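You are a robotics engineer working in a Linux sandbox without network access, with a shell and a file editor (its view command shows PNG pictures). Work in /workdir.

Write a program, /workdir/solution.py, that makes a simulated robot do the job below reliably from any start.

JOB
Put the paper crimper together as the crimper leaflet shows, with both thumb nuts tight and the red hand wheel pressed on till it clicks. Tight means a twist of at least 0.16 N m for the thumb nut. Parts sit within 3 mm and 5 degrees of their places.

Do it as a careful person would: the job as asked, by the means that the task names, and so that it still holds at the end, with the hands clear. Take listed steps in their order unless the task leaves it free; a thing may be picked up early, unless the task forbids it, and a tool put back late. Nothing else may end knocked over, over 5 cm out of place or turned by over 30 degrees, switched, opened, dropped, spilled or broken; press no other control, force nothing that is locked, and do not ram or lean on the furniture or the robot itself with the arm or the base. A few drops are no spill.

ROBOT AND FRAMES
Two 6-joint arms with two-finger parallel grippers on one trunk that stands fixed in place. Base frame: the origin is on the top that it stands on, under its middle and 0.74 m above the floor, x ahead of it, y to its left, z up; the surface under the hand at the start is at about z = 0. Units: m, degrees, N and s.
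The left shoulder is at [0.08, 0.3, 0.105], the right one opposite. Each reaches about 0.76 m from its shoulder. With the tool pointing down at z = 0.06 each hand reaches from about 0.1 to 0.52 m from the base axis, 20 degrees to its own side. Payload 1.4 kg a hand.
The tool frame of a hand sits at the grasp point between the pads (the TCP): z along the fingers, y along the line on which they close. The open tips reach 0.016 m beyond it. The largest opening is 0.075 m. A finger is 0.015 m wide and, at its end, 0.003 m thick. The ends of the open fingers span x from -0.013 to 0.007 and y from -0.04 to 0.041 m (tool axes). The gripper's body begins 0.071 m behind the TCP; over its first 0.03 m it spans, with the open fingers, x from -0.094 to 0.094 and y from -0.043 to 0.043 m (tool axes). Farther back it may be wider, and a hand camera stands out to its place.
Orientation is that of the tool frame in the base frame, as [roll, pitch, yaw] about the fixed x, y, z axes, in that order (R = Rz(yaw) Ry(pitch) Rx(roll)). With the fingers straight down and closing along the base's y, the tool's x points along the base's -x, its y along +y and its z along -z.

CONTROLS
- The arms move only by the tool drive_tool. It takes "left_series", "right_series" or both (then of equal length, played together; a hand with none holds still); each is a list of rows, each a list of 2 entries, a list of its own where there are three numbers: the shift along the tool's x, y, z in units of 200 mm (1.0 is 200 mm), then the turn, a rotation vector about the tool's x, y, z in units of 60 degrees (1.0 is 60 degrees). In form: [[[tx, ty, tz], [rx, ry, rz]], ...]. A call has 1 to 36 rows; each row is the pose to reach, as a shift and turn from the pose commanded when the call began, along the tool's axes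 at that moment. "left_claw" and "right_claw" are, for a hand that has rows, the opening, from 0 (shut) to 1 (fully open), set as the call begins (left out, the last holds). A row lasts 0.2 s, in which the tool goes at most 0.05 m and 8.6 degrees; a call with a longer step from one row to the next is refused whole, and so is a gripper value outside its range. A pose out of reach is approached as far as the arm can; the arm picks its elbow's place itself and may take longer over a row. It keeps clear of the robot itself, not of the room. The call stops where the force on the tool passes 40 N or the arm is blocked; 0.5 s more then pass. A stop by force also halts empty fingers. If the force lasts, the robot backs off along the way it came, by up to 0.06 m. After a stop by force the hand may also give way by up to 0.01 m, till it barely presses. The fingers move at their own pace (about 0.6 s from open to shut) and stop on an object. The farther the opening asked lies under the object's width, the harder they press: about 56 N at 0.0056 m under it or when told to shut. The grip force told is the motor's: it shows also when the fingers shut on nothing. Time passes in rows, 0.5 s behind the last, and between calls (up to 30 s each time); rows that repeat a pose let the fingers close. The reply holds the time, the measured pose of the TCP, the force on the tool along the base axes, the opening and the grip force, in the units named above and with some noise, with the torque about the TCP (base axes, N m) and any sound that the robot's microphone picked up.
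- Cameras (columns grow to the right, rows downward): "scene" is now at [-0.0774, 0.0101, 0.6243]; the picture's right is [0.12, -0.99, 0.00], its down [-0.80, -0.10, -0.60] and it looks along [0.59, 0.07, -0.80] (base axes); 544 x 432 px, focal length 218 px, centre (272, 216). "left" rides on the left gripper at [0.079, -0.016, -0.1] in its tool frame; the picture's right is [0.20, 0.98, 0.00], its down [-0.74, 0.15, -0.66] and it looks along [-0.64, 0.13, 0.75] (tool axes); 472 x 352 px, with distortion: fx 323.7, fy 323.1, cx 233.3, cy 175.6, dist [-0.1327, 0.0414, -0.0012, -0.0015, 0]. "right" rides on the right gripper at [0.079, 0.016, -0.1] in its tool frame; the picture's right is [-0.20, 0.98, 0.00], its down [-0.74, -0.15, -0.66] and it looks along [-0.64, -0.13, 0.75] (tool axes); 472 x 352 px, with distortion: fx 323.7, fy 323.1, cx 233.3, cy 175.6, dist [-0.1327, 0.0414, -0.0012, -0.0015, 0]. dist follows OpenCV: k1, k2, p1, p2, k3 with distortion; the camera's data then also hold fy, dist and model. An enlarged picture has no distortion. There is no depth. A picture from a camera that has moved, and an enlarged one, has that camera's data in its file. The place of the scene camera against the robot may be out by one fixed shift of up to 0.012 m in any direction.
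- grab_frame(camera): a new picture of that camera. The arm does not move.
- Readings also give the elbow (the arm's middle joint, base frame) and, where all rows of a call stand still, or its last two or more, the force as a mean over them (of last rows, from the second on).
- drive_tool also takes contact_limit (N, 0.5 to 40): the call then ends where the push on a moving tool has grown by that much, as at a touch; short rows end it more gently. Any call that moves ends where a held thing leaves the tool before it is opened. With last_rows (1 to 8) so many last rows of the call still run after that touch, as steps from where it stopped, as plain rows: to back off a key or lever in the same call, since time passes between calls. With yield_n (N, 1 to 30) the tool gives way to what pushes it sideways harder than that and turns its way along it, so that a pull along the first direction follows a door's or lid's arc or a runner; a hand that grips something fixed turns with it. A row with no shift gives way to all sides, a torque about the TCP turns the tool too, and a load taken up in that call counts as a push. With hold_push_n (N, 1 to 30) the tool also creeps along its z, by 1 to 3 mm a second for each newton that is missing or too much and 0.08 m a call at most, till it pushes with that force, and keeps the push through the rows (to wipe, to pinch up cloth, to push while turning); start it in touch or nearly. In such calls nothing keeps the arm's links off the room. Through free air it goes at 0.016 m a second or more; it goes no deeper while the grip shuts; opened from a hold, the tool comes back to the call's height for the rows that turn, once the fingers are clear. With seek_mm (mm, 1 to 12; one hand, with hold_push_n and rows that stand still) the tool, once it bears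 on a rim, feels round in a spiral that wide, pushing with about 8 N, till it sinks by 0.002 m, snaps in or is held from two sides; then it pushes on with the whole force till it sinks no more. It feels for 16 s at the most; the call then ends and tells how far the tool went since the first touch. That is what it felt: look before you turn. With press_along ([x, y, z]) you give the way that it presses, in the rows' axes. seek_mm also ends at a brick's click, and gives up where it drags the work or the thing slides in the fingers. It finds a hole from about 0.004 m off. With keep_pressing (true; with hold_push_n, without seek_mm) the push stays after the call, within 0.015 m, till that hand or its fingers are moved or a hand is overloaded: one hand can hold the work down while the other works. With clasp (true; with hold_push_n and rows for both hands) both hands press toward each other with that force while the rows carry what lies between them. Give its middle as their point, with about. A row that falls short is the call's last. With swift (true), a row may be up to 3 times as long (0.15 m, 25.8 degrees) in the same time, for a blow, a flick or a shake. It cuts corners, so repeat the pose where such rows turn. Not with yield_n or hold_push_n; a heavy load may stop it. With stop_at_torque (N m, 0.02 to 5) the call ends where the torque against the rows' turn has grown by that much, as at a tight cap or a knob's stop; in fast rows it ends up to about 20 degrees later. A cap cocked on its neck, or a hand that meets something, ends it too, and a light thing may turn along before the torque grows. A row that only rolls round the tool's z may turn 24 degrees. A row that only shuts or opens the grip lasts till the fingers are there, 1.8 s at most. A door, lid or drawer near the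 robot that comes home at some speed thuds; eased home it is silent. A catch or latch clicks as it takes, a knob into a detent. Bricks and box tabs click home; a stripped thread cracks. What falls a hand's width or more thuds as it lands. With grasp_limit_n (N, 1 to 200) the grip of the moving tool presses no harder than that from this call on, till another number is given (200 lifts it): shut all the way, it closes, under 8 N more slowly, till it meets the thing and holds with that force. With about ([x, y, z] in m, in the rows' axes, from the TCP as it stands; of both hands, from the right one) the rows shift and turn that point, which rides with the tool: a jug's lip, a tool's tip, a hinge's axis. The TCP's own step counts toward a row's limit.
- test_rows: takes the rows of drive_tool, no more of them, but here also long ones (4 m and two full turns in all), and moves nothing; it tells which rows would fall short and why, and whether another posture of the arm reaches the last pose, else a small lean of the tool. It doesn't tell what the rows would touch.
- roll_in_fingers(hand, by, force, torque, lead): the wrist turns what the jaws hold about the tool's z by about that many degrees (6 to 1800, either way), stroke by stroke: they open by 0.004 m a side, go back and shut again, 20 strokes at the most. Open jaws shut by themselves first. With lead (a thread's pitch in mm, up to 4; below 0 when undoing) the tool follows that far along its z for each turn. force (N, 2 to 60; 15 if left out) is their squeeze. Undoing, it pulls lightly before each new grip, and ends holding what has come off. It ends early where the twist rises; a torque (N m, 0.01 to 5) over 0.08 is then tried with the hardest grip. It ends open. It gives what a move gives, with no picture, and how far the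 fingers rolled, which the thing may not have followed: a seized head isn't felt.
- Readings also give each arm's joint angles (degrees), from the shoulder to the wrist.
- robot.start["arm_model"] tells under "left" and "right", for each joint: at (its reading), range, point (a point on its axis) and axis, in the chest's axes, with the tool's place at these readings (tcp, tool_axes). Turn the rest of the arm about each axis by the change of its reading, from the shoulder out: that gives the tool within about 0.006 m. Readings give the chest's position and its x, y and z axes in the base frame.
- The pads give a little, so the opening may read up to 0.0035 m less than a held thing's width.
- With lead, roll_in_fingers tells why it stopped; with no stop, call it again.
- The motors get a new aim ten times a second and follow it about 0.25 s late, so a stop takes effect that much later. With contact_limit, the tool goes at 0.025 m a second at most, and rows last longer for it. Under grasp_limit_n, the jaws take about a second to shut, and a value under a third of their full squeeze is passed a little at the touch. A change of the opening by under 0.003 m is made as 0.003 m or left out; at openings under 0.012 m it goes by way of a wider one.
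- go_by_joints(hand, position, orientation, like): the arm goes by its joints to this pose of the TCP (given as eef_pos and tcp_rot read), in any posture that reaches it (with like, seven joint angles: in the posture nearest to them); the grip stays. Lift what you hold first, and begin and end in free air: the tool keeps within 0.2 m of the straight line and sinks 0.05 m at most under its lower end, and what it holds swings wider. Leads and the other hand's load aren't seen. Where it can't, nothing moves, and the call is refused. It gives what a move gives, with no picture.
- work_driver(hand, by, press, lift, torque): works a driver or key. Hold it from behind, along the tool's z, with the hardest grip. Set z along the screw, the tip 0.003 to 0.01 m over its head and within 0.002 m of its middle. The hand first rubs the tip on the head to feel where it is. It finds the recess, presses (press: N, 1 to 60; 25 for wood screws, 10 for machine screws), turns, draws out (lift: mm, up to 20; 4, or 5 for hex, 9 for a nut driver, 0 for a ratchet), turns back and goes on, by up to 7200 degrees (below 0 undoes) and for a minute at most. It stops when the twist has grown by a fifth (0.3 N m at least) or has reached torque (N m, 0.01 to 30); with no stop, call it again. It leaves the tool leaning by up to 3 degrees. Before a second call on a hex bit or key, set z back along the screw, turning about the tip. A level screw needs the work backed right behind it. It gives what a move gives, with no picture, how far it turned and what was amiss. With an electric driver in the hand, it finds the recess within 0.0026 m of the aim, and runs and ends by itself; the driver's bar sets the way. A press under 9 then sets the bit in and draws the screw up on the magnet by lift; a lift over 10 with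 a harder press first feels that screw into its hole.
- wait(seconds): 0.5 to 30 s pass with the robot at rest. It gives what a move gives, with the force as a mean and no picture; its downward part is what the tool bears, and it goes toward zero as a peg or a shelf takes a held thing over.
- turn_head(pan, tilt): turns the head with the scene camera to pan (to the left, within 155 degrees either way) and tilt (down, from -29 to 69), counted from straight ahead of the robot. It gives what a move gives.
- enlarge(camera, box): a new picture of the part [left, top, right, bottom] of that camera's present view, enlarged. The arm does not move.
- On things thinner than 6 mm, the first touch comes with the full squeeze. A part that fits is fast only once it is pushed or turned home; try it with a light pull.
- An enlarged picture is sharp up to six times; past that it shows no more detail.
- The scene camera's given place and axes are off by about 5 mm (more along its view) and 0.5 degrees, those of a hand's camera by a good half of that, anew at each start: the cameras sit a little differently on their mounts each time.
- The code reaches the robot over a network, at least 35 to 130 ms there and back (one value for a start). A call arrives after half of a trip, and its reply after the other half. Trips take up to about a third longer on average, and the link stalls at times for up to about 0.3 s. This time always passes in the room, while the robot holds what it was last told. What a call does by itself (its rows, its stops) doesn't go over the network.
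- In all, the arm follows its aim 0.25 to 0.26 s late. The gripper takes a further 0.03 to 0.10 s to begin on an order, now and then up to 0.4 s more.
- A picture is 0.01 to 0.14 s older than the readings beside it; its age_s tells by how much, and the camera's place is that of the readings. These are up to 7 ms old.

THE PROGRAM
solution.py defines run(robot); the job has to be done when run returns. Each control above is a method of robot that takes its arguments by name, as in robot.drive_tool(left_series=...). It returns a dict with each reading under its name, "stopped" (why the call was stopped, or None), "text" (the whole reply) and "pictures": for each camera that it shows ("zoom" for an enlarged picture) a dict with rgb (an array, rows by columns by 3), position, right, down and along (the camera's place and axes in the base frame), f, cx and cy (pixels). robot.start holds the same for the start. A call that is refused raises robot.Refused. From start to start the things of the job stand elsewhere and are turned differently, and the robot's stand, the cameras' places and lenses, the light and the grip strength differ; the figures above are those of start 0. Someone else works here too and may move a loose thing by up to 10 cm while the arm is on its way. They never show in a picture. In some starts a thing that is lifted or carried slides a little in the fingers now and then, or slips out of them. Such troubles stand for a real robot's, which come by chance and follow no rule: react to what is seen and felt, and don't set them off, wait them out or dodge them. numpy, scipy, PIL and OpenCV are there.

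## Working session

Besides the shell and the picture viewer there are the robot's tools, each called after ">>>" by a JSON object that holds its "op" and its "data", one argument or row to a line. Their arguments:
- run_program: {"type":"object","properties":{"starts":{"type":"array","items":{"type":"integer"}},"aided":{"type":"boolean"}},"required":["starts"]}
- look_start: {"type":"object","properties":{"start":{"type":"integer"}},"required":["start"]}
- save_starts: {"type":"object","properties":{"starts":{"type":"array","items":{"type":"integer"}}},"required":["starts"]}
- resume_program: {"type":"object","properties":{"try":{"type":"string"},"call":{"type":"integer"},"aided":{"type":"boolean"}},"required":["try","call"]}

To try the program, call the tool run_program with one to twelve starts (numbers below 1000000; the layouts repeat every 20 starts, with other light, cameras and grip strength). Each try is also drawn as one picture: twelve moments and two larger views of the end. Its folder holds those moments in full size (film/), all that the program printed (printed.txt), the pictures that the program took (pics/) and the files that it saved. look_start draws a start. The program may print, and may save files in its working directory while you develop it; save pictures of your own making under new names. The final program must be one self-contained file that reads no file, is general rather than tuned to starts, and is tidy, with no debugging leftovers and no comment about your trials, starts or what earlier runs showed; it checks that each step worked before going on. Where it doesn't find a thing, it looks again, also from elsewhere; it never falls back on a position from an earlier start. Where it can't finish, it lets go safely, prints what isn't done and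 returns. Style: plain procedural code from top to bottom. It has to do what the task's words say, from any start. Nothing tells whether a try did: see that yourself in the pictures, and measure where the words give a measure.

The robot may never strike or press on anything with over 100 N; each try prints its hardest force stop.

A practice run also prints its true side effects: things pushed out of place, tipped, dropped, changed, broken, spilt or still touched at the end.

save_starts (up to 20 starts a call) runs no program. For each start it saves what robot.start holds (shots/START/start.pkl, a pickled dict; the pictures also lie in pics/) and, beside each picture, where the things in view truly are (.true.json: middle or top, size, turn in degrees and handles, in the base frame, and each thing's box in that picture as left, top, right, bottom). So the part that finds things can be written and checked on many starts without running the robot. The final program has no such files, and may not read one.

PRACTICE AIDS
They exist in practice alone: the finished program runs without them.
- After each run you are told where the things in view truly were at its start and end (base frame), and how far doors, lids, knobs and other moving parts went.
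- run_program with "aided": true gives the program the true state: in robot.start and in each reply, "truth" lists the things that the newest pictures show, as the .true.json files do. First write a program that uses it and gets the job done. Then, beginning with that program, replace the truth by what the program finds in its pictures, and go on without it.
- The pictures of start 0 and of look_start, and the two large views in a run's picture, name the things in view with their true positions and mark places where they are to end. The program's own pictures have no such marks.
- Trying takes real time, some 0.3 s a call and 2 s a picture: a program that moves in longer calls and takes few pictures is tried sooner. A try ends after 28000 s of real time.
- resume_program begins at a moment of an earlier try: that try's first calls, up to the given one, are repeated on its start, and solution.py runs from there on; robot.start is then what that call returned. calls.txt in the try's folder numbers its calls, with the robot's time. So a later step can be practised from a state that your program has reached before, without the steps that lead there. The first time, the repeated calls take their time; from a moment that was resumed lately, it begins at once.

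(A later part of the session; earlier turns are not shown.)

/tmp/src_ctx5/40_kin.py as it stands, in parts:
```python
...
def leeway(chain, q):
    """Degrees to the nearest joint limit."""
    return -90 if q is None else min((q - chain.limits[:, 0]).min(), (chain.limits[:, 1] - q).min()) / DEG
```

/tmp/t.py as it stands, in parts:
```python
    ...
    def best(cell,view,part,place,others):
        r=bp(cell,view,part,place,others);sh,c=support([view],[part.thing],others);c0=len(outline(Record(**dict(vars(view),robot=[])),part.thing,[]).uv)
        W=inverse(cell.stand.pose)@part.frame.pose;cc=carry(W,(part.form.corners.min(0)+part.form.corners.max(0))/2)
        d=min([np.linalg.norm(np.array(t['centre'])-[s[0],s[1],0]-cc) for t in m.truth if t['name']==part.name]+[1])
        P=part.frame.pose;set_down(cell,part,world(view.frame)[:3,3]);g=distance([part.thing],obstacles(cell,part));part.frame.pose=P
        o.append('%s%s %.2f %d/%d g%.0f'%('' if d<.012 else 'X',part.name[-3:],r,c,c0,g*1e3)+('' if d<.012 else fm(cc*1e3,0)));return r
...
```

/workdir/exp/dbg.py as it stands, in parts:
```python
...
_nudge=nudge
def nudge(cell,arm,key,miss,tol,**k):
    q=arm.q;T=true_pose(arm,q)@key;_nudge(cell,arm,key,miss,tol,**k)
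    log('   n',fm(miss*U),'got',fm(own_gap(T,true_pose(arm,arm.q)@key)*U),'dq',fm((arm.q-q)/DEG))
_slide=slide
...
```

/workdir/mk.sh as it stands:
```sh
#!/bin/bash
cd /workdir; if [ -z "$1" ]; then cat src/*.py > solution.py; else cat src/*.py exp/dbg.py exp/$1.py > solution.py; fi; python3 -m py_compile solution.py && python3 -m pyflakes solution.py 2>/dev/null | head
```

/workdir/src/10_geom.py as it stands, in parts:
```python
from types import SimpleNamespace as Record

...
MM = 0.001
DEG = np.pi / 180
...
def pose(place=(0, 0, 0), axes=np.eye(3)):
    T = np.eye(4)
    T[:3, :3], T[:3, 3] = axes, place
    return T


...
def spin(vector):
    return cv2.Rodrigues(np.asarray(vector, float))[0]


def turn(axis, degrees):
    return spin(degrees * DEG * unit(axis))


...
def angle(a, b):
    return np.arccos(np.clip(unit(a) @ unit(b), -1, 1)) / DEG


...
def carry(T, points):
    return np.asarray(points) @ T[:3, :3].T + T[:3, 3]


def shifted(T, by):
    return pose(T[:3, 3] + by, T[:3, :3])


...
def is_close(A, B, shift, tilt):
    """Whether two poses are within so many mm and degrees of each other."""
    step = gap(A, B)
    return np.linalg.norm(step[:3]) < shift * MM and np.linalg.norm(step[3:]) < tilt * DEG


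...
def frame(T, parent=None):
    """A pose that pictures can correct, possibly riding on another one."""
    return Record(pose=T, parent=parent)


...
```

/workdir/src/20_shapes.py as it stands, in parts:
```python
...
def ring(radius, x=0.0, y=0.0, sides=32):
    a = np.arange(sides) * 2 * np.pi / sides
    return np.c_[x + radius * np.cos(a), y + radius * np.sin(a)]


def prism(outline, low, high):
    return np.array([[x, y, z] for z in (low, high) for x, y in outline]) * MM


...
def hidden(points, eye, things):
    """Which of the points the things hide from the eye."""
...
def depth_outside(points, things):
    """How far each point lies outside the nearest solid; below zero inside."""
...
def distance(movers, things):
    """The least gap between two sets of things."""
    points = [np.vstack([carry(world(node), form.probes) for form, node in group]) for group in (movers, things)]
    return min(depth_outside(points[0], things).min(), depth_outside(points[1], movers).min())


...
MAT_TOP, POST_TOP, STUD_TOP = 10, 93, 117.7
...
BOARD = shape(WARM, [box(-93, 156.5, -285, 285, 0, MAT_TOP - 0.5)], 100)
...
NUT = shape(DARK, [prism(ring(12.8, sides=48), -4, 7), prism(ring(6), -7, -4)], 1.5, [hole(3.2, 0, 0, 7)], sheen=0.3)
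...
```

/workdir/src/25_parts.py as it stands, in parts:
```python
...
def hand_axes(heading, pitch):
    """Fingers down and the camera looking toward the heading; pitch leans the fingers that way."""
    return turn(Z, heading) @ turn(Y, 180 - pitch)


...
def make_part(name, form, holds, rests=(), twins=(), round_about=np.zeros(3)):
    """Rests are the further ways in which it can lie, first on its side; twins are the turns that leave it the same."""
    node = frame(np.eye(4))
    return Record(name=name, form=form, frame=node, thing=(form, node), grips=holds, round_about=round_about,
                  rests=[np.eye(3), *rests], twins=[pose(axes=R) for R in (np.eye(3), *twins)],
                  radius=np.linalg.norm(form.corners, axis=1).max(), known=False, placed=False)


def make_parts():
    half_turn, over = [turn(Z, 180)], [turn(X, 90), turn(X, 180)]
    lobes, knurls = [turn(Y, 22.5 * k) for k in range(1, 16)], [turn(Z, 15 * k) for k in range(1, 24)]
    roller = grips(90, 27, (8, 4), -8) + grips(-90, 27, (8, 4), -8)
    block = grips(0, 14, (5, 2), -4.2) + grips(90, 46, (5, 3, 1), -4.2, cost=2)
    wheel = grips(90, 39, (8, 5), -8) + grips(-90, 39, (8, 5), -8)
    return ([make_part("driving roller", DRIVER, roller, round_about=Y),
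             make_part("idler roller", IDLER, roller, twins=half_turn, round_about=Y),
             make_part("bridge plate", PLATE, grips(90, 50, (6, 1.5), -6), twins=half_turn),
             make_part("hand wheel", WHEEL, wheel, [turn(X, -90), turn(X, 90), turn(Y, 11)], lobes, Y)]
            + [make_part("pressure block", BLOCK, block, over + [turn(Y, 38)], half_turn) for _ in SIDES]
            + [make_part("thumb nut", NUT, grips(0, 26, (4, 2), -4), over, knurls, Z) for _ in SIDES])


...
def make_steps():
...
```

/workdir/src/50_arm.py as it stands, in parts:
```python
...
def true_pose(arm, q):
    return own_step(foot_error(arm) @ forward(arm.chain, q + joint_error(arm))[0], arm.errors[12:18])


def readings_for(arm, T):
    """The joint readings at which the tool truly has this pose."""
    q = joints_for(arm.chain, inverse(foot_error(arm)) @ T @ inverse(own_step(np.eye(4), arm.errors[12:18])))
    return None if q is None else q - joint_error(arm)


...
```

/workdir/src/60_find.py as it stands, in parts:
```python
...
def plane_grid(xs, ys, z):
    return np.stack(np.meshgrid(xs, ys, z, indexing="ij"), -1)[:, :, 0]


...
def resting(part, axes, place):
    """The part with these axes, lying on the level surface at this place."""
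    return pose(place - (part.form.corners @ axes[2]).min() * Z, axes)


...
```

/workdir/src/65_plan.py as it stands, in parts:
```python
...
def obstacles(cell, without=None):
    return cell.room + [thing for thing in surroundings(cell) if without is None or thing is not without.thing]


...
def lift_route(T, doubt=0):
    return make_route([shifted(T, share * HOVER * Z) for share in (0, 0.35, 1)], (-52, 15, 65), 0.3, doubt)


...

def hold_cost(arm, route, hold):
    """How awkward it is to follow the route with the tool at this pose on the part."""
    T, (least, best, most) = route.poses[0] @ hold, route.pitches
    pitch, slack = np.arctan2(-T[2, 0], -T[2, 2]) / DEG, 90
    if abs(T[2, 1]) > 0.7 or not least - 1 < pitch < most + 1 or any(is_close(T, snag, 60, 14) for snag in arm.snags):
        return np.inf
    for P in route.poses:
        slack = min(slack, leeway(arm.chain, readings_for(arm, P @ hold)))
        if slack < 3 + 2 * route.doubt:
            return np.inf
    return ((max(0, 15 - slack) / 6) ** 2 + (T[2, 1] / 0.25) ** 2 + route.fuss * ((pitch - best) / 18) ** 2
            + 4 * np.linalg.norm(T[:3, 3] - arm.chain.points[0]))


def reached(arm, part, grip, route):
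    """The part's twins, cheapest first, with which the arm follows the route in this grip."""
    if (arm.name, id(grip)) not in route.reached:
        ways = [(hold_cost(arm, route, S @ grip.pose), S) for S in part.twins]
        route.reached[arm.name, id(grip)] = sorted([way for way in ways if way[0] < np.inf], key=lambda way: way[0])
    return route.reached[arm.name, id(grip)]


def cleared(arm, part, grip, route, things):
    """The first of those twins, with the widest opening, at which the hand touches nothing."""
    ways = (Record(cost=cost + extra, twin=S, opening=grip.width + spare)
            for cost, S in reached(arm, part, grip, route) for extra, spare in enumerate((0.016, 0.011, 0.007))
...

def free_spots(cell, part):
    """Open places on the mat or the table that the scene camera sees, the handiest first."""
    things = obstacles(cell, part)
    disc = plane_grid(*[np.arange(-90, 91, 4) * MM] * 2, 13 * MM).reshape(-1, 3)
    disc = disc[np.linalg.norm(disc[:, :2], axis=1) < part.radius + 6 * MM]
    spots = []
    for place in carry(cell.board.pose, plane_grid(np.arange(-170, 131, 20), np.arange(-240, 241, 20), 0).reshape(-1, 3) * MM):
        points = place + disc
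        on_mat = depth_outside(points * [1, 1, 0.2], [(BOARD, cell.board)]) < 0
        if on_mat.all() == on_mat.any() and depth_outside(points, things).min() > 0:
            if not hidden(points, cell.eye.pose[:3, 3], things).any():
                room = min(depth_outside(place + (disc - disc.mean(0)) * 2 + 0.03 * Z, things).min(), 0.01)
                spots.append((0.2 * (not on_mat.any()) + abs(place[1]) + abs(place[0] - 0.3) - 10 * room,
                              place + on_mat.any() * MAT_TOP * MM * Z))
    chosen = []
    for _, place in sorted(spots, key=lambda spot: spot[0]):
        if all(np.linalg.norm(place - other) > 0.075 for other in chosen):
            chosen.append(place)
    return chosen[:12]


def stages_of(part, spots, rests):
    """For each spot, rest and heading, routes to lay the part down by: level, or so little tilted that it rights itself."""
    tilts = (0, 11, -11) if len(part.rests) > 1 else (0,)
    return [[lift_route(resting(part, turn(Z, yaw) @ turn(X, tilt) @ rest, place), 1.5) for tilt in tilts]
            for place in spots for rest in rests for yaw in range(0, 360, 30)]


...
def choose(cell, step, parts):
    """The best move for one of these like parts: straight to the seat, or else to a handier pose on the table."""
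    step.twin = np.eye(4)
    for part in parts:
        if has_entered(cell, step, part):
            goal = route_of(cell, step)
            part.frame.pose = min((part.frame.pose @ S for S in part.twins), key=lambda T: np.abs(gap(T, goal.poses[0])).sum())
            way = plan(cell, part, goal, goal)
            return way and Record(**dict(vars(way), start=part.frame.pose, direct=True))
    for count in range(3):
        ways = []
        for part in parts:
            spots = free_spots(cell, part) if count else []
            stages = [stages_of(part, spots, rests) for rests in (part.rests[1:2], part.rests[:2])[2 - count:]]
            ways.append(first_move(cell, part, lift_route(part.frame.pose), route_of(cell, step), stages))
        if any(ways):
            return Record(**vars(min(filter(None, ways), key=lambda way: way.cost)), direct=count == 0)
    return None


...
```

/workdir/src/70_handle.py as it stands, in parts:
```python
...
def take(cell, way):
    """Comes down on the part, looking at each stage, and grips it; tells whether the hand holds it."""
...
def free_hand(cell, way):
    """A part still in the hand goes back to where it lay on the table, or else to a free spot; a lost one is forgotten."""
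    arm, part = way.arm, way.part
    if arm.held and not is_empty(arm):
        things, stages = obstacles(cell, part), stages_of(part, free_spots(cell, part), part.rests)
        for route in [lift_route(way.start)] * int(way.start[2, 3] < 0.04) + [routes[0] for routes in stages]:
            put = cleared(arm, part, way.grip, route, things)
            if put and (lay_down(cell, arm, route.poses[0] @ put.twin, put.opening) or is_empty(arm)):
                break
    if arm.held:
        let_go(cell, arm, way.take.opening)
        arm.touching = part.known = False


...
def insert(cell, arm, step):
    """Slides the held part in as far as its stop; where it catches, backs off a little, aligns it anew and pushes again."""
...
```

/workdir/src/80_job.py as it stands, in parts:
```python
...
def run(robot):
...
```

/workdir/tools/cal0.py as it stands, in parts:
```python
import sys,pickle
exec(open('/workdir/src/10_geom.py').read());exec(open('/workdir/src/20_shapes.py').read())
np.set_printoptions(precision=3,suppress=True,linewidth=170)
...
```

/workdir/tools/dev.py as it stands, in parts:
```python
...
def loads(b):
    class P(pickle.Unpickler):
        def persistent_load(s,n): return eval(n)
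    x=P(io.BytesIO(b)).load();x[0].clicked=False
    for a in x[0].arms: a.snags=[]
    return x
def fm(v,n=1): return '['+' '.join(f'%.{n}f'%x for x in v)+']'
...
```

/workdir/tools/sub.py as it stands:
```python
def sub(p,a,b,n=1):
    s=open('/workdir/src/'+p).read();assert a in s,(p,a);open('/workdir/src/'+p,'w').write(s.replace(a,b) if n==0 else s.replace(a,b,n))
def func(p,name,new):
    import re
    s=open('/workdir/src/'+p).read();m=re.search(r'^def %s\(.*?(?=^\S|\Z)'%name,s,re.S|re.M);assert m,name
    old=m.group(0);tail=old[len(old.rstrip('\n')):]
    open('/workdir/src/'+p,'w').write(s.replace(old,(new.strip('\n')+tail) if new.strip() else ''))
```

```bash
cd /workdir && export OMP_NUM_THREADS=1 OPENBLAS_NUM_THREADS=1 && cat > tools/drop_test.py <<'E'
import sys;sys.path.insert(0,'/workdir/tools')
from dev import *
hp=lambda T:'%.0f/%.0f'%(np.arctan2(-T[0,1],T[1,1])/DEG,np.arctan2(-T[2,0],-T[2,2])/DEG)
def test(job):
    si,ri,seed=job;rng=np.random.default_rng(seed*100+si*10+ri)
    cell,_,_,_=loads(open('/workdir/runs/%s/s%d.pkl'%('024_start18' if si==7 else '026_start0',min(si,6)),'rb').read())
    for p,n in zip(cell.parts,make_parts()): p.grips,p.rests=n.grips,n.rests
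    step=make_steps()[si];part=[p for p in cell.parts if p.name==step.name and not p.placed][0];part.known=True
    while True:
        xy=np.array([rng.uniform(-150,140),rng.uniform(-220,220),0])*MM;on=-93<xy[0]/MM
        part.frame.pose=resting(part,turn(Z,rng.uniform(0,360))@part.rests[ri],carry(cell.board.pose,xy)*[1,1,0]+on*.01*Z)
        if distance([(part.form,frame(shifted(part.frame.pose,.002*Z)))],obstacles(cell,part))>.001: break
    o='%-8s r%d %s'%(step.name[-8:],ri,fm(xy[:2]*1e3,0))
    for k in range(4):
        t=time.time();way=choose(cell,step,[part])
        if not way: return o+' NONE t%.0f\n'%(time.time()-t)
        o+=' | %s c%.0f w%.0f %s>%s t%.0f'%(way.arm.name[0],way.cost,way.grip.width*1e3,hp(way.start@way.take.twin@way.grip.pose),hp(way.goal@way.put.twin@way.grip.pose),time.time()-t)
        if way.direct: return o+'\n'
        R=way.goal[:3,:3];u=R[2];best=min(part.rests,key=lambda r:angle(r[2],u));R=spin(np.cross(R@best[2],Z)/max(np.linalg.norm(np.cross(R@best[2],Z)),1e-9)*angle(R@best[2],Z)*DEG)@R
        part.frame.pose=resting(part,R,way.goal[:3,3]+(part.form.corners@way.goal[2,:3]).min()*Z)
    return o+' LOOP\n'
if __name__=='__main__':
    from multiprocessing import Pool
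    jobs=[(int(a[0]),int(a[1]),s) for a in sys.argv[2:] for s in range(int(sys.argv[1]))]
    for o in Pool(2).imap(test,jobs): print(o,end='',flush=True)
E
ls runs/024_start18/*.pkl | grep -v '/L'; timeout 570 python3 tools/drop_test.py 4 00 10 40 50 20 21 22 51 52
```

```text
runs/024_start18/w4.pkl
g roller r0 [-145 138] | l c3 w27 -121/25>-90/25 t0
g roller r0 [-138 208] NONE t1
g roller r0 [-137 180] NONE t1
g roller r0 [-77 111] | l c3 w27 -151/25>-90/25 t0
r roller r0 [72 214] NONE t3
r roller r0 [-131 60] | r c3 w27 86/25>90/25 t0
r roller r0 [-136 104] | l c3 w27 -131/25>-90/25 t0
r roller r0 [0 201] | l c3 w27 -28/25>-90/25 t0
ge plate r0 [140 33] NONE t2
ge plate r0 [-141 -39] | r c8 w50 111/5>90/5 t1
ge plate r0 [-81 96] | r c10 w50 37/5>90/5 t1
ge plate r0 [-92 151] | r c9 w50 135/5>90/5 t1
humb nut r0 [78 147] | r c4 w26 32/20>75/20 t1
humb nut r0 [-149 190] | l c2 w26 -33/20>-45/20 t1
humb nut r0 [-91 68] | l c3 w26 -78/25>-45/25 t1
humb nut r0 [110 -24] | r c3 w26 57/20>75/20 t1
re block r0 [-69 -17] | l c3 w14 -136/15>0/15 t1
re block r0 [98 -195] | r c5 w46 0/20>90/20 t1
re block r0 [108 -141] | r c5 w14 -37/15>0/15 t0
re block r0 [86 88] | l c3 w14 -107/15>0/15 t1
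re block r1 [77 47] NONE t6
re block r1 [-141 123] | l c14 w46 152/-35>-90/55 t0
re block r1 [-63 -132] | r c21 w46 126/15>-0/15 t23 | l c13 w46 180/-35>-90/55 t1
re block r1 [75 -41] | r c21 w46 51/10>-0/10 t19 | l c13 w46 180/-35>-90/55 t1
re block r2 [97 148] NONE t3
re block r2 [-89 142] NONE t3
re block r2 [-43 -179] NONE t3
re block r2 [-60 -11] NONE t3
humb nut r1 [-85 126] | l c12 w26 -12/20>-0/20 t150 | l c10 w26 -0/-30>-60/49 t28 | l c3 w26 -30/20>-45/20 t1
humb nut r1 [-148 178] | l c9 w26 -114/50>180/-40 t10 | r c3 w26 60/20>75/20 t1
humb nut r1 [-38 108] | r c13 w26 59/50>180/-40 t21 | r c3 w26 60/20>75/20 t1
humb nut r1 [108 218] | l c15 w26 22/5>-0/5 t118 | l c10 w26 -0/-30>-60/49 t28 | l c3 w26 -30/20>-45/20 t1
humb nut r2 [-148 22] | l c15 w26 -71/45>-150/-34 t100 | l c9 w26 30/-30>-60/49 t26 | r c3 w26 60/20>75/20 t1
humb nut r2 [-87 -105] | r c18 w26 78/50>180/-40 t123 | l c10 w26 -0/-30>-60/49 t31 | l c3 w26 -30/20>-45/20 t1
humb nut r2 [71 -123] | l c16 w26 -98/45>-150/-34 t103 | l c9 w26 30/-30>-60/49 t23 | r c3 w26 60/20>75/20 t1
humb nut r2 [-69 31] | l c18 w26 175/-40>-0/50 t134 | l c10 w26 -0/-30>-60/49 t26 | l c3 w26 -30/20>-45/20 t0
```

```bash
cd /workdir && export OMP_NUM_THREADS=1 OPENBLAS_NUM_THREADS=1 && cat > /tmp/why.py <<'E'
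import sys;sys.path.insert(0,'/workdir/tools')
from dev import *
def test(job):
    si,ri,seed=job;rng=np.random.default_rng(seed*100+si*10+ri)
    cell,_,_,_=loads(open('/workdir/runs/026_start0/s%d.pkl'%min(si,6),'rb').read())
    for p,n in zip(cell.parts,make_parts()): p.grips,p.rests=n.grips,n.rests
    if si==7:
        for p in cell.parts:
            if p.form is NUT: p.known=False
    step=make_steps()[si];part=[p for p in cell.parts if p.name==step.name and not p.placed][0];part.known=True
    while True:
        xy=np.array([rng.uniform(-150,140),rng.uniform(-220,220),0])*MM;on=-93<xy[0]/MM;yaw=rng.uniform(0,360)
        part.frame.pose=resting(part,turn(Z,yaw)@part.rests[ri],carry(cell.board.pose,xy)*[1,1,0]+on*.01*Z)
        if distance([(part.form,frame(shifted(part.frame.pose,.002*Z)))],obstacles(cell,part))>.001: break
    r=lift_route(part.frame.pose);th=obstacles(cell,part)
    n1=sum(bool(reached(a,part,g,r)) for a in cell.arms for g in part.grips)
    n2=0
    for a in cell.arms:
        for g in part.grips:
            n2+=bool(cleared(a,part,g,r,th))
            if n2>3: break
    return (si,ri,fm(np.r_[xy[:2]*1e3,yaw],0),n1,n2)
if __name__=='__main__':
    from multiprocessing import Pool
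    for a in sys.argv[2:]:
        R=Pool(2).map(test,[(int(a[0]),int(a[1]),s) for s in range(int(sys.argv[1]))])
        print(a,'unpickable %d/%d'%(sum(r[4]==0 for r in R),len(R)),' '.join('%s:%d'%(r[2],r[3]) for r in R if r[4]==0)[:400])
E
python3 /tmp/why.py 40 00 10 40 20 21 23 50 51 52 70 71 72
```

```text
00 unpickable 1/40 [-148 -200 327]:71
10 unpickable 1/40 [72 214 291]:114
40 unpickable 7/40 [140 33 356]:52 [101 -112 8]:64 [28 114 80]:80 [-40 202 264]:77 [121 57 32]:63 [-74 86 165]:76 [-74 7 179]:67
20 unpickable 0/40 
21 unpickable 5/40 [77 47 256]:102 [-41 -178 123]:48 [-65 39 351]:90 [101 -97 245]:72 [124 0 141]:30
23 unpickable 0/40 
50 unpickable 0/40 
51 unpickable 0/40 
52 unpickable 0/40 
70 unpickable 0/40 
71 unpickable 0/40 
72 unpickable 0/40 
```

```bash
cd /workdir && export OMP_NUM_THREADS=1 OPENBLAS_NUM_THREADS=1 && cat > /tmp/a.py <<'E'
import sys;sys.path.insert(0,'/workdir/tools')
from sub import *
func('25_parts.py','grips','''
def grips(heading, width, reaches, floor, cost=0.0, aside=0):
    """Tool poses on a part: the tips reach past its middle, or a point aside along its y, but not below the floor (mm)."""
    out = []
    for pitch in range(-180, 180, 5):
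        axes = hand_axes(heading, pitch)
        for k, reach in enumerate(reaches):
            tip = reach * axes[:, 2] + aside * Y
            tip[2] = max(tip[2], floor + 5.5 * abs(np.sin(pitch * DEG)))
            out.append(Record(pose=pose((tip - 16 * axes[:, 2]) * MM, axes), width=width * MM, cost=cost + k))
    return out
''')
sub('25_parts.py','''    wheel = grips(''','''    plate = [grip for aside in (0, 30, -30) for grip in grips(90, 50, (6, 1.5), -6, abs(aside) / 5, aside)]
    wheel = grips(''')
sub('25_parts.py','PLATE, grips(90, 50, (6, 1.5), -6), twins','PLATE, plate, twins')
func('65_plan.py','free_spots','''
def free_spots(cell, part):
    """Open places on the mat or the table that the scene camera sees, the handiest first."""
    things, spots = obstacles(cell, part), []
    disc = np.vstack([prism(ring(radius, sides=24), 13, 13)[:24] for radius in range(0, int(min(part.radius / MM, 28)) + 7, 4)])
    for place in carry(cell.board.pose, plane_grid(np.arange(-170, 131, 20), np.arange(-240, 241, 20), 0).reshape(-1, 3) * MM):
        points = place + disc
        on_mat = depth_outside(points * [1, 1, 0.2], [(BOARD, cell.board)]) < 0
        if on_mat.all() == on_mat.any() and depth_outside(points, things).min() > 0:
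            if not hidden(points, cell.eye.pose[:3, 3], things).any():
                room = min(depth_outside(place + (disc - disc.mean(0)) * 2 + 0.03 * Z, things).min(), 0.01)
                cost = 0.2 * (not on_mat.any()) + abs(place[1]) + abs(place[0] - 0.3) - 10 * room
                spots.append((cost, place + on_mat.any() * MAT_TOP * MM * Z))
    chosen = []
    for _, place in sorted(spots, key=lambda spot: spot[0]):
        if all(np.linalg.norm(place - other) > 0.06 for other in chosen):
            chosen.append(place)
    return chosen[:14]
''')
func('65_plan.py','stages_of','''
def stages_of(cell, part, rests):
    """For each free spot, rest and heading, routes to lay the part down by: level, or so little tilted that it rights itself."""
    things, stages = obstacles(cell, part), []
    for place, rest, yaw in product(free_spots(cell, part), rests, range(0, 360, 30)):
        poses = [resting(part, turn(Z, yaw) @ turn(X, tilt) @ rest, place) for tilt in (0, 11, -11)[:len(part.rests)]]
        if distance([(part.form, frame(shifted(poses[0], 4 * MM * Z)))], things) > 3 * MM:
            stages.append([lift_route(T, 1.5) for T in poses])
    return stages
''')
sub('65_plan.py','''            spots = free_spots(cell, part) if count else []
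            stages = [stages_of(part, spots, rests) for''','''            stages = [stages_of(cell, part, rests) for''')
sub('70_handle.py','stages_of(part, free_spots(cell, part), part.rests)','stages_of(cell, part, part.rests)')
sub('10_geom.py','from types import','from itertools import product\nfrom types import')
func('65_plan.py','hold_cost','''
def hold_cost(arm, route, hold, pitch):
    """How awkward it is to follow the route with the tool at this pose on the part."""
    T, slack = route.poses[0] @ hold, 90
    for P in route.poses:
        slack = min(slack, leeway(arm.chain, readings_for(arm, P @ hold)))
        if slack < 3 + 2 * route.doubt or any(is_close(T, snag, 60, 14) for snag in arm.snags):
            return np.inf
    return ((max(0, 15 - slack) / 6) ** 2 + (T[2, 1] / 0.25) ** 2 + route.fuss * ((pitch - route.pitches[1]) / 18) ** 2
            + 4 * np.linalg.norm(T[:3, 3] - arm.chain.points[0]))
''')
func('65_plan.py','reached','''
def reached(arm, part, grip, route):
    """The part's twins, cheapest first, with which the arm follows the route in this grip."""
    if (arm.name, id(grip)) not in route.reached:
        up = route.poses[0][2] @ part.twins @ grip.pose
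        pitches = np.arctan2(-up[:, 0], -up[:, 2]) / DEG
        fitting = (np.abs(up[:, 1]) < 0.7) & (pitches > route.pitches[0] - 1) & (pitches < route.pitches[2] + 1)
        ways = [(hold_cost(arm, route, S @ grip.pose, pitch), S) for S, pitch in zip(part.twins[fitting], pitches[fitting])]
        route.reached[arm.name, id(grip)] = sorted([way for way in ways if way[0] < np.inf], key=lambda way: way[0])
    return route.reached[arm.name, id(grip)]
''')
sub('25_parts.py','twins=[pose(axes=R) for R in (np.eye(3), *twins)],','twins=np.array([pose(axes=R) for R in (np.eye(3), *twins)]),')
E
python3 /tmp/a.py; sed -i 's/p.grips,p.rests=n.grips,n.rests/p.grips,p.rests,p.twins=n.grips,n.rests,n.twins/' tools/drop_test.py /tmp/why.py exp/dbg.py; ./mk.sh; python3 - <<'E'
s=open('/workdir/tools/drop_test.py').read()
s=s.replace("'/workdir/runs/%s/s%d.pkl'%('024_start18' if si==7 else '026_start0',min(si,6))","'/workdir/runs/026_start0/s%d.pkl'%min(si,6)")
open('/workdir/tools/drop_test.py','w').write(s)
E
timeout 570 python3 tools/drop_test.py 4 00 10 40 22 70 71 72 51
```

```text
g roller r0 [-145 138] | l c3 w27 -121/25>-90/25 t0
g roller r0 [-138 208] | r c5 w27 125/15>150/15 t3 | r c2 w27 -30/25>90/25 t0
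g roller r0 [-137 180] | r c5 w27 100/15>150/15 t3 | r c2 w27 -30/25>90/25 t0
g roller r0 [-77 111] | l c3 w27 -151/25>-90/25 t0
r roller r0 [72 214] NONE t4
r roller r0 [-131 60] | r c3 w27 86/25>90/25 t0
r roller r0 [-136 104] | l c3 w27 -131/25>-90/25 t0
r roller r0 [0 201] | l c3 w27 -28/25>-90/25 t0
ge plate r0 [140 33] | r c16 w50 86/5>90/5 t2
ge plate r0 [-141 -39] | r c8 w50 111/5>90/5 t1
ge plate r0 [-81 96] | r c10 w50 37/5>90/5 t2
ge plate r0 [-92 151] | r c9 w50 135/5>90/5 t1
re block r2 [97 148] NONE t14
re block r2 [-89 142] NONE t14
re block r2 [-43 -179] NONE t9
re block r2 [-60 -11] NONE t8
nd wheel r0 [130 106] | l c7 w39 -105/15>-0/15 t134 | r c4 w39 -0/45>90/45 t0
nd wheel r0 [130 -138] | r c4 w39 80/45>90/45 t0
nd wheel r0 [-37 149] | l c7 w39 -96/20>-0/20 t123 | r c4 w39 -0/45>90/45 t1
nd wheel r0 [91 141] | r c8 w39 132/40>90/40 t5
nd wheel r1 [-77 12] | r c6 w39 161/-40>90/50 t2
nd wheel r1 [-120 114] | l c11 w39 173/-30>-0/49 t125 | r c5 w39 -0/45>90/45 t0
nd wheel r1 [77 152] | l c11 w39 82/-25>30/54 t116 | r c4 w39 30/45>90/45 t0
nd wheel r1 [-123 93] | l c11 w39 168/-30>-0/49 t109 | r c5 w39 -0/45>90/45 t0
nd wheel r2 [-117 95] | l c11 w39 179/-30>-90/49 t65 | r c4 w39 90/45>90/45 t0
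nd wheel r2 [-61 -11] | l c11 w39 -24/50>60/-29 t55 | r c4 w39 60/45>90/45 t1
nd wheel r2 [50 -114] | r c12 w39 73/45>90/-34 t57 | r c3 w39 90/45>90/45 t0
nd wheel r2 [-136 202] | l c10 w39 173/-30>-90/49 t64 | r c4 w39 90/45>90/45 t0
```

```bash
cd /workdir && export OMP_NUM_THREADS=1 OPENBLAS_NUM_THREADS=1 && sed -i 's/(0, 11, -11)\[/(0, 14, -14)[/' src/65_plan.py && sed -i 's/grips(90, 46, (5, 3, 1), -4.2/grips(90, 46, (5, 3, 1, -1), -4.2/' src/25_parts.py && timeout 570 python3 tools/drop_test.py 4 22 51 52; N=8 timeout 400 python3 tools/plan_test.py 13 10 18 | grep -v 'roll'
```

```text
re block r2 [97 148] | l c28 w46 -71/40>180/-36 t20 | l c17 w46 -0/-25>-90/65 t1
re block r2 [-89 142] | l c27 w46 -88/40>180/-36 t32 | l c17 w46 -0/-25>-90/65 t1
re block r2 [-43 -179] | r c27 w46 81/45>180/-31 t13 | l c17 w46 -0/-25>-90/65 t1
re block r2 [-60 -11] NONE t10
humb nut r1 [-85 126] | l c11 w26 -12/20>-0/20 t205 | l c9 w26 -0/-25>-60/51 t27 | l c3 w26 -30/20>-45/20 t0
humb nut r1 [-148 178] | l c9 w26 -114/50>180/-40 t10 | r c3 w26 60/20>75/20 t1
humb nut r1 [-38 108] | r c13 w26 59/50>180/-40 t22 | r c3 w26 60/20>75/20 t1
humb nut r1 [108 218] | l c13 w26 22/5>-0/5 t157 | l c9 w26 -0/-25>-60/51 t28 | l c3 w26 -30/20>-45/20 t0
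humb nut r2 [-148 22] | l c19 w26 -146/-35>-90/41 t208 | l c11 w26 -90/-25>-0/51 t29 | r c3 w26 60/20>75/20 t1
humb nut r2 [-87 -105] | r c16 w26 78/50>180/-40 t190 | l c9 w26 -0/-25>-60/51 t25 | l c3 w26 -30/20>-45/20 t0
Still running in the background as job /tmp/bash_jobs.1000/d4c5b578bce2 (pid 6966).
```

```bash
cd /workdir && export OMP_NUM_THREADS=1 OPENBLAS_NUM_THREADS=1 && sleep 100; cat /tmp/bash_jobs.1000/d4c5b578bce2/stdout | tail -22; cat > /tmp/prof.py <<'E'
import sys;sys.path.insert(0,'/workdir/tools')
import drop_test,cProfile,pstats
cProfile.run('print(drop_test.test((5,1,2)))','/tmp/p.out')
pstats.Stats('/tmp/p.out').sort_stats('cumtime').print_stats(14)
E
python3 /tmp/prof.py | cut -c1-150 | grep -v '^$'
```

```text
re block r2 [97 148] | l c28 w46 -71/40>180/-36 t20 | l c17 w46 -0/-25>-90/65 t1
re block r2 [-89 142] | l c27 w46 -88/40>180/-36 t32 | l c17 w46 -0/-25>-90/65 t1
re block r2 [-43 -179] | r c27 w46 81/45>180/-31 t13 | l c17 w46 -0/-25>-90/65 t1
re block r2 [-60 -11] NONE t10
humb nut r1 [-85 126] | l c11 w26 -12/20>-0/20 t205 | l c9 w26 -0/-25>-60/51 t27 | l c3 w26 -30/20>-45/20 t0
humb nut r1 [-148 178] | l c9 w26 -114/50>180/-40 t10 | r c3 w26 60/20>75/20 t1
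humb nut r1 [-38 108] | r c13 w26 59/50>180/-40 t22 | r c3 w26 60/20>75/20 t1
humb nut r1 [108 218] | l c13 w26 22/5>-0/5 t157 | l c9 w26 -0/-25>-60/51 t28 | l c3 w26 -30/20>-45/20 t0
humb nut r2 [-148 22] | l c19 w26 -146/-35>-90/41 t208 | l c11 w26 -90/-25>-0/51 t29 | r c3 w26 60/20>75/20 t1
humb nut r2 [-87 -105] | r c16 w26 78/50>180/-40 t190 | l c9 w26 -0/-25>-60/51 t25 | l c3 w26 -30/20>-45/20 t0
humb nut r1 [-38 108] | r c13 w26 59/50>180/-40 t23 | r c3 w26 60/20>75/20 t1
Fri Dec 25 07:17:44 2026    /tmp/p.out
         12416080 function calls (12351316 primitive calls) in 24.319 seconds
   Ordered by: cumulative time
   List reduced from 191 to 14 due to restriction <14>
   ncalls  tottime  percall  cumtime  percall filename:lineno(function)
        1    0.000    0.000   24.319   24.319 {built-in method builtins.exec}
        1    0.001    0.001   24.319   24.319 <string>:1(<module>)
        1    0.002    0.002   24.318   24.318 /workdir/tools/drop_test.py:4(test)
        2    0.000    0.000   24.249   12.124 /workdir/src/65_plan.py:139(choose)
     15/3    0.000    0.000   23.246    7.749 /workdir/src/65_plan.py:123(first_move)
       26    0.009    0.000   23.246    0.894 /workdir/src/65_plan.py:75(plan)
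    10271    0.005    0.000   23.211    0.002 {built-in method builtins.all}
   237/72    0.001    0.000   18.940    0.263 {built-in method builtins.next}
       24    0.000    0.000   17.528    0.730 /workdir/src/65_plan.py:129(<genexpr>)
     6148    0.122    0.000   15.508    0.003 /workdir/src/20_shapes.py:103(distance)
      401    0.002    0.000   15.281    0.038 /workdir/src/65_plan.py:64(cleared)
      321    0.014    0.000   15.277    0.048 /workdir/src/65_plan.py:66(<genexpr>)
     5662    0.023    0.000   15.260    0.003 /workdir/src/65_plan.py:68(<genexpr>)
     2940    0.013    0.000   15.237    0.005 /workdir/src/65_plan.py:12(hand_clearance)
```

```bash
tail -n +11 /tmp/bash_jobs.1000/d4c5b578bce2/stdout; cat /tmp/bash_jobs.1000/d4c5b578bce2/stderr | tail -5; cd /workdir; ./mk.sh e0
```

```text
  13 left pressur l c2.3 w14 -109/15>0/15 op 16 16 t2
  13 right pressu l c6.8 w14 -119/18>-180/-20 op 16 16 t1
  13 bridge plate r c2.6 w50 90/20>90/20 op 16 16 t0
  13 left thumb n r c3.0 w26 15/20>75/20 op 16 16 t1
  13 right thumb  r c2.7 w26 15/20>60/20 op 16 16 t0
  13 hand wheel   r c4.6 w39 90/50>90/50 op 16 16 t1
  10 left pressur r c3.2 w14 155/-18>-0/20 op 16 16 t1
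  10 right pressu r c4.0 w14 62/-3>-0/35 op 16 16 t1
  10 bridge plate r c2.5 w50 90/20>90/20 op 16 16 t0
  10 left thumb n r c3.0 w26 30/15>60/15 op 16 16 t3
  10 right thumb  r c8.2 w26 -60/-5>-75/-5 op 16 16 t112 stage [130 -20 17]
  10 right thumb  r c2.8 w26 45/20>30/20 op 16 16 t0
  10 hand wheel   r c4.4 w39 90/50>90/50 op 16 16 t0
  18 left pressur l c3.1 w14 0/15>0/15 op 16 16 t1
  18 right pressu r c2.7 w14 0/20>0/20 op 16 16 t1
  18 bridge plate r c3.1 w50 90/20>90/20 op 16 16 t0
  18 left thumb n l c3.3 w26 -60/15>-30/15 op 16 16 t2
  18 right thumb  l c4.3 w26 -90/20>-45/20 op 11 16 t2
  18 hand wheel   r c5.2 w39 90/50>90/50 op 16 16 t1
```

>>> {"op": "run_program", "data": {
  "starts": [1,12]
}}

```text
start 1: the program crashed; ended at 101 s after 67 calls; force stops 0; side effects: pc driver is still touched; picture: runs/031_start1/film.png
truly, at the start (base frame, m): driving roller middle [0.265, 0.19, 0.024], turned 11.0 degrees; idler roller middle [0.327, 0.196, 0.024], turned -5.0 degrees; pressure block middle [0.309, -0.119, 0.022], turned 137.0 degrees; pressure block middle [0.223, -0.131, 0.023], turned -177.0 degrees; bridge plate middle [0.363, -0.186, 0.023], turned -90.0 degrees; thumb nut middle [0.429, -0.119, 0.017], turned 165.0 degrees; thumb nut middle [0.393, -0.008, 0.017], turned 139.0 degrees; hand wheel middle [0.404, 0.186, 0.03], turned -180.0 degrees; crimper leaflet middle [0.579, -0.055, 0.133], turned -89.0 degrees; crimper stand middle [0.305, 0.0, 0.064], turned -90.0 degrees; crimper project board middle [0.337, 0.0, 0.014], turned -90.0 degrees; purple scrapbook album middle [0.617, 0.575, 0.048], turned -95.0 degrees; grey scrapbook album middle [0.617, 0.575, 0.016], turned -87.0 degrees; red twine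 spool middle [0.677, -0.53, 0.04], turned 90.0 degrees; green twine spool middle [0.637, -0.61, 0.04], turned 90.0 degrees
truly, at the end (base frame, m): driving roller middle [0.305, -0.009, 0.111], turned 56.0 degrees; idler roller middle [0.327, 0.196, 0.024], turned 0.0 degrees; pressure block middle [0.309, -0.119, 0.022], turned 137.0 degrees; pressure block middle [0.223, -0.131, 0.023], turned -177.0 degrees; bridge plate middle [0.363, -0.186, 0.023], turned -90.0 degrees; thumb nut middle [0.429, -0.119, 0.017], turned 165.0 degrees; hand wheel middle [0.404, 0.186, 0.03], turned -180.0 degrees; crimper stand middle [0.305, 0.0, 0.064], turned -90.0 degrees; crimper project board middle [0.337, 0.0, 0.014], turned -90.0 degrees; crimper leaflet middle [0.579, -0.055, 0.133], turned -89.0 degrees; green twine spool middle [0.637, -0.61, 0.04], turned 90.0 degrees; red twine spool middle [0.677, -0.53, 0.04], turned 90.0 degrees
Traceback (most recent call last):
  File "solution.py", line 1727, in run
    while steps and carry_out(cell, steps[0]):
                    ~~~~~~~~~^^^^^^^^^^^^^^^^
  File "solution.py", line 1829, in carry_out
    keep(cell,'s%d'%[s.label for s in make_steps()].index(step.label));t=time.time();LIMIT[0]=NC[0]+420;r=_carry_out(cell,step)
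                                                                                                          ~~~~~~~~~~^^^^^^^^^^^
  File "solution.py", line 1715, in carry_out
    elif holds(arm) and fit_part(cell, way, step):
                        ~~~~~~~~^^^^^^^^^^^^^^^^^
  File "solution.py", line 1687, in fit_part
    done = insert(cell, arm, step)
  File "solution.py", line 1803, in g
    t=time.process_time();r=f(*a,**k)
                            ~^^^^^^^^
  File "solution.py", line 1487, in insert
    and align(cell, arm, step, height))
        ~~~~~^^^^^^^^^^^^^^^^^^^^^^^^^
  File "solution.py", line 1462, in align
    settle(cell, arm, part.frame.pose @ key_of(step), seat_of(cell, step, height) @ key_of(step), 0.75 * step.tolerance,
    ~~~~~~^^^^^^^^^^^^^^^^^^^^^^^^^^^^^^^^^^^^^^^^^^^^^^^^^^^^^^^^^^^^^^^^^^^^^^^^^^^^^^^^^^^^^^^^^^^^^^^^^^^^^^^^^^^^^^
  File "solution.py", line 748, in settle
    if (np.abs(miss) < tolerance).all() or nudge(cell, arm, key, miss, tolerance)["stopped"]:
                                           ~~~~~~~~~~~~~~~~~~~~~~~~~~~~~~~~~~~~~~^^^^^^^^^^^
TypeError: 'NoneType' object is not subscriptable

start 12: the program crashed; ended at 97 s after 67 calls; force stops 0; side effects: none; picture: runs/031_start12/film.png
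truly, at the start (base frame, m): driving roller middle [0.265, 0.19, 0.024], turned 10.0 degrees; idler roller middle [0.327, 0.196, 0.024], turned -8.0 degrees; pressure block middle [0.192, -0.113, 0.007], turned -172.0 degrees; pressure block middle [0.18, 0.037, 0.007], turned -176.0 degrees; bridge plate middle [0.363, -0.186, 0.023], turned -90.0 degrees; thumb nut middle [0.445, -0.035, 0.017], turned -111.0 degrees; hand wheel middle [0.404, 0.186, 0.03], turned -180.0 degrees; crimper stand middle [0.305, 0.0, 0.064], turned -90.0 degrees; crimper project board middle [0.337, 0.0, 0.014], turned -90.0 degrees; crimper leaflet middle [0.58, 0.012, 0.133], turned -90.0 degrees; purple scrapbook album middle [0.617, 0.575, 0.048], turned -95.0 degrees; grey scrapbook album middle [0.617, 0.575, 0.016], turned -87.0 degrees; red twine spool middle [0.677, -0.53, 0.04], turned 90.0 degrees; green twine spool middle [0.637, -0.61, 0.04], turned 90.0 degrees
truly, at the end (base frame, m): driving roller middle [0.265, 0.19, 0.024], turned 10.0 degrees; idler roller middle [0.327, 0.196, 0.024], turned -8.0 degrees; pressure block middle [0.192, -0.113, 0.007], turned -172.0 degrees; pressure block middle [0.18, 0.037, 0.007], turned -176.0 degrees; bridge plate middle [0.363, -0.186, 0.023], turned -90.0 degrees; thumb nut middle [0.445, -0.035, 0.017], turned -111.0 degrees; hand wheel middle [0.404, 0.186, 0.03], turned -180.0 degrees; crimper stand middle [0.305, 0.0, 0.064], turned -90.0 degrees; crimper project board middle [0.337, 0.0, 0.014], turned -90.0 degrees; crimper leaflet middle [0.58, 0.012, 0.133], turned -90.0 degrees; green twine spool middle [0.637, -0.61, 0.04], turned 90.0 degrees; red twine spool middle [0.677, -0.53, 0.04], turned 90.0 degrees
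Traceback (most recent call last):
  File "solution.py", line 1727, in run
    while steps and carry_out(cell, steps[0]):
                    ~~~~~~~~~^^^^^^^^^^^^^^^^
  File "solution.py", line 1829, in carry_out
    keep(cell,'s%d'%[s.label for s in make_steps()].index(step.label));t=time.time();LIMIT[0]=NC[0]+420;r=_carry_out(cell,step)
                                                                                                          ~~~~~~~~~~^^^^^^^^^^^
  File "solution.py", line 1710, in carry_out
    if take(cell, way):
       ~~~~^^^^^^^^^^^
  File "solution.py", line 1803, in g
    t=time.process_time();r=f(*a,**k)
                            ~^^^^^^^^
  File "solution.py", line 1380, in take
    settle(cell, arm, np.eye(4), part.frame.pose @ hold, spread((1.5, 1.5, 1.2), 2.5), 3)
    ~~~~~~^^^^^^^^^^^^^^^^^^^^^^^^^^^^^^^^^^^^^^^^^^^^^^^^^^^^^^^^^^^^^^^^^^^^^^^^^^^^^^^
  File "solution.py", line 748, in settle
    if (np.abs(miss) < tolerance).all() or nudge(cell, arm, key, miss, tolerance)["stopped"]:
                                           ~~~~~~~~~~~~~~~~~~~~~~~~~~~~~~~~~~~~~~^^^^^^^^^^^
TypeError: 'NoneType' object is not subscriptable
```

```bash
cd /workdir && python3 - <<'E'
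s=open('/workdir/exp/dbg.py').read()
s=s.replace("T=true_pose(arm,q)@key;_nudge(cell,arm,key,miss,tol,**k)","T=true_pose(arm,q)@key;r=_nudge(cell,arm,key,miss,tol,**k)").replace("'dq',fm((arm.q-q)/DEG))","'dq',fm((arm.q-q)/DEG));return r")
open('/workdir/exp/dbg.py','w').write(s)
E
./mk.sh e0; cut -c1-190 runs/031_start12/log.txt; tail -12 runs/031_start1/log.txt | cut -c1-190
```

```text
> find_board c2 True cpu1
> learn_mount c4 True cpu0
> learn_mount c8 True cpu0
   b c13 0.96 [272 207 23 0 -0 -0]
> search c13 driving roller True [-42 199 26 0 0 -0] cpu5
   b c14 0.97 [335 203 23 0 0 0]
> search c14 idler roller True [20 195 26 0 0 0] cpu3
   b c15 1.00 [368 -179 24 -0 -0 -0]
> search c15 bridge plate True [57 -186 23 -0 -0 -0] cpu3
   b c16 1.00 [412 193 29 0 0 180]
> search c16 hand wheel True [98 186 30 -0 0 -0] cpu2
   b c17 0.95 [180 44 6 71 -66 -66]
> search c17 pressure block True [-133 36 7 71 -66 -66] cpu2
   b c18 0.93 [190 -106 7 73 -64 -64]
> search c18 pressure block True [-122 -113 7 73 -64 -64] cpu1
   b c19 0.98 [452 -28 17 -0 0 -0]
> search c19 thumb nut True [140 -35 17 -0 0 0] cpu1
   b c20 0.62 [291 278 22 113 -2 0]
   b c21 0.64 [271 278 24 9 -123 -123]
   b c22 0.76 [402 188 18 0 -0 0]
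> search c22 thumb nut False [90 181 18 0 0 0] cpu1
> locate_hand c25 True cpu0
> locate_hand c28 True cpu0
> locate_hand c31 True cpu0
> calibrate c31 True cpu2
> locate_hand c36 True cpu0
> locate_hand c39 True cpu0
> locate_hand c42 True cpu0
> calibrate c42 True cpu1
> locate_hand c47 True cpu0
   b c49 1.00 [388 -48 18 0 0 0]
> search c49 thumb nut True [76 -57 17 0 0 0] cpu1
> hunt c51 None cpu1
== kept s0 at call 51
> choose c53 driving roller direct left c2.6 w27 -90/25>-90/25 op 16 16 from [-42 199 26 0 0 -0] cpu0
 L1 c58 drivi ok sup 0.95/161 0.95/161 0.94/230 0.93/1248 dT [0.4 -0.4 0.0 0.1 -0.1 -0.1] dP [1.7 1.3 -2.7 0.9 0.0 0.2] at [-40.5 200.4 23.3 1.0 0.0 0.1]
   s [0.5 -0.9 -29.6] short [1.3 0.2 2.3 -0.1 -0.7 -0.0] F [-1 -1 -1] w 42.8
 L2 c62 drivi ok sup 0.88/202 0.88/202 0.72/171 0.79/1052 dT [0.2 2.2 0.4 0.2 -0.1 0.0] dP [-0.2 -1.5 -0.1 -0.3 0.0 0.1] at [-41.2 198.8 23.1 0.7 0.1 0.3]
   s [0.9 -3.5 -12.4] short [-0.2 -1.2 1.6 -0.4 -0.4 -0.1] F [1 -1 -0] w 42.8
 L3 c66 drivi ok sup 0.86/183 0.86/183 0.86/146 0.75/862 dT [-0.1 -0.1 0.0 0.0 -0.0 -0.0] dP [-0.1 1.6 0.5 0.2 0.1 0.1] at [-41.0 200.4 23.7 1.0 0.1 0.4]
   n [-0.6 -0.2 -2.1 -0.2 -0.1 0.1] got [-0.7 -0.6 -2.1 -0.2 -0.1 0.1] dq [-0.1 -0.6 -0.0 0.3 0.0 -0.0]
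== kept s0 at call 42
> choose c44 driving roller direct left c2.6 w27 -90/25>-90/25 op 16 16 from [-42 199 26 0 0 -0] cpu0
 L1 c49 drivi ok sup 0.93/155 0.93/155 0.95/226 0.92/1244 dT [0.7 -0.4 0.1 0.1 -0.1 -0.1] dP [1.5 1.2 -2.7 0.8 -0.0 0.1] at [-40.4 200.4 23.3 0.9 -0.0 0.0]
   s [0.5 0.1 -29.7] short [0.7 0.4 1.7 0.2 -0.4 0.2] F [1 1 -1] w 43.0
 L2 c53 drivi ok sup 0.87/192 0.88/192 0.88/167 0.77/1048 dT [0.1 1.0 0.0 0.1 0.0 0.1] dP [-0.3 -0.6 0.8 0.4 -0.0 0.2] at [-40.9 199.8 24.1 1.3 -0.0 0.2]
   s [0.2 -1.4 -11.5] short [-0.5 0.2 1.2 -0.0 -0.4 0.2] F [1 0 -0] w 43.0
 L3 c57 drivi ok sup 0.87/192 0.88/192 0.89/146 0.72/820 dT [-0.2 0.4 -0.4 -0.0 0.3 0.1] dP [-0.1 0.2 -0.7 -0.4 -0.3 0.1] at [-41.3 200.0 23.5 0.9 -0.3 0.4]
> take c58 True cpu2
   s [0.0 0.0 40.0] short [2.9 -0.5 1.9 -0.2 -0.4 -0.0] F [-0 1 -3] w 26.7
 L4 c65 drivi ok sup 0.95/157 0.92/142 0.96/175 0.93/450 dT [-2.1 -3.3 -0.5 0.3 -0.3 -0.2] dP [0.1 3.9 -0.4 -1.1 0.0 -0.1] at [-3.7 3.5 113.8 0.7 0.6 -0.2]
   s [3.6 -3.5 -2.7] short [1.1 -1.5 1.3 -0.3 -0.1 -0.2] F [-1 -0 -2] w 26.7
   n [1.1 -1.5 -0.2 -0.3 -0.1 -0.2] got [-0.0 0.2 0.2 0.0 0.0 0.0] dq [-0.1 -0.0 -0.0 0.0 -0.0 -0.0]
```

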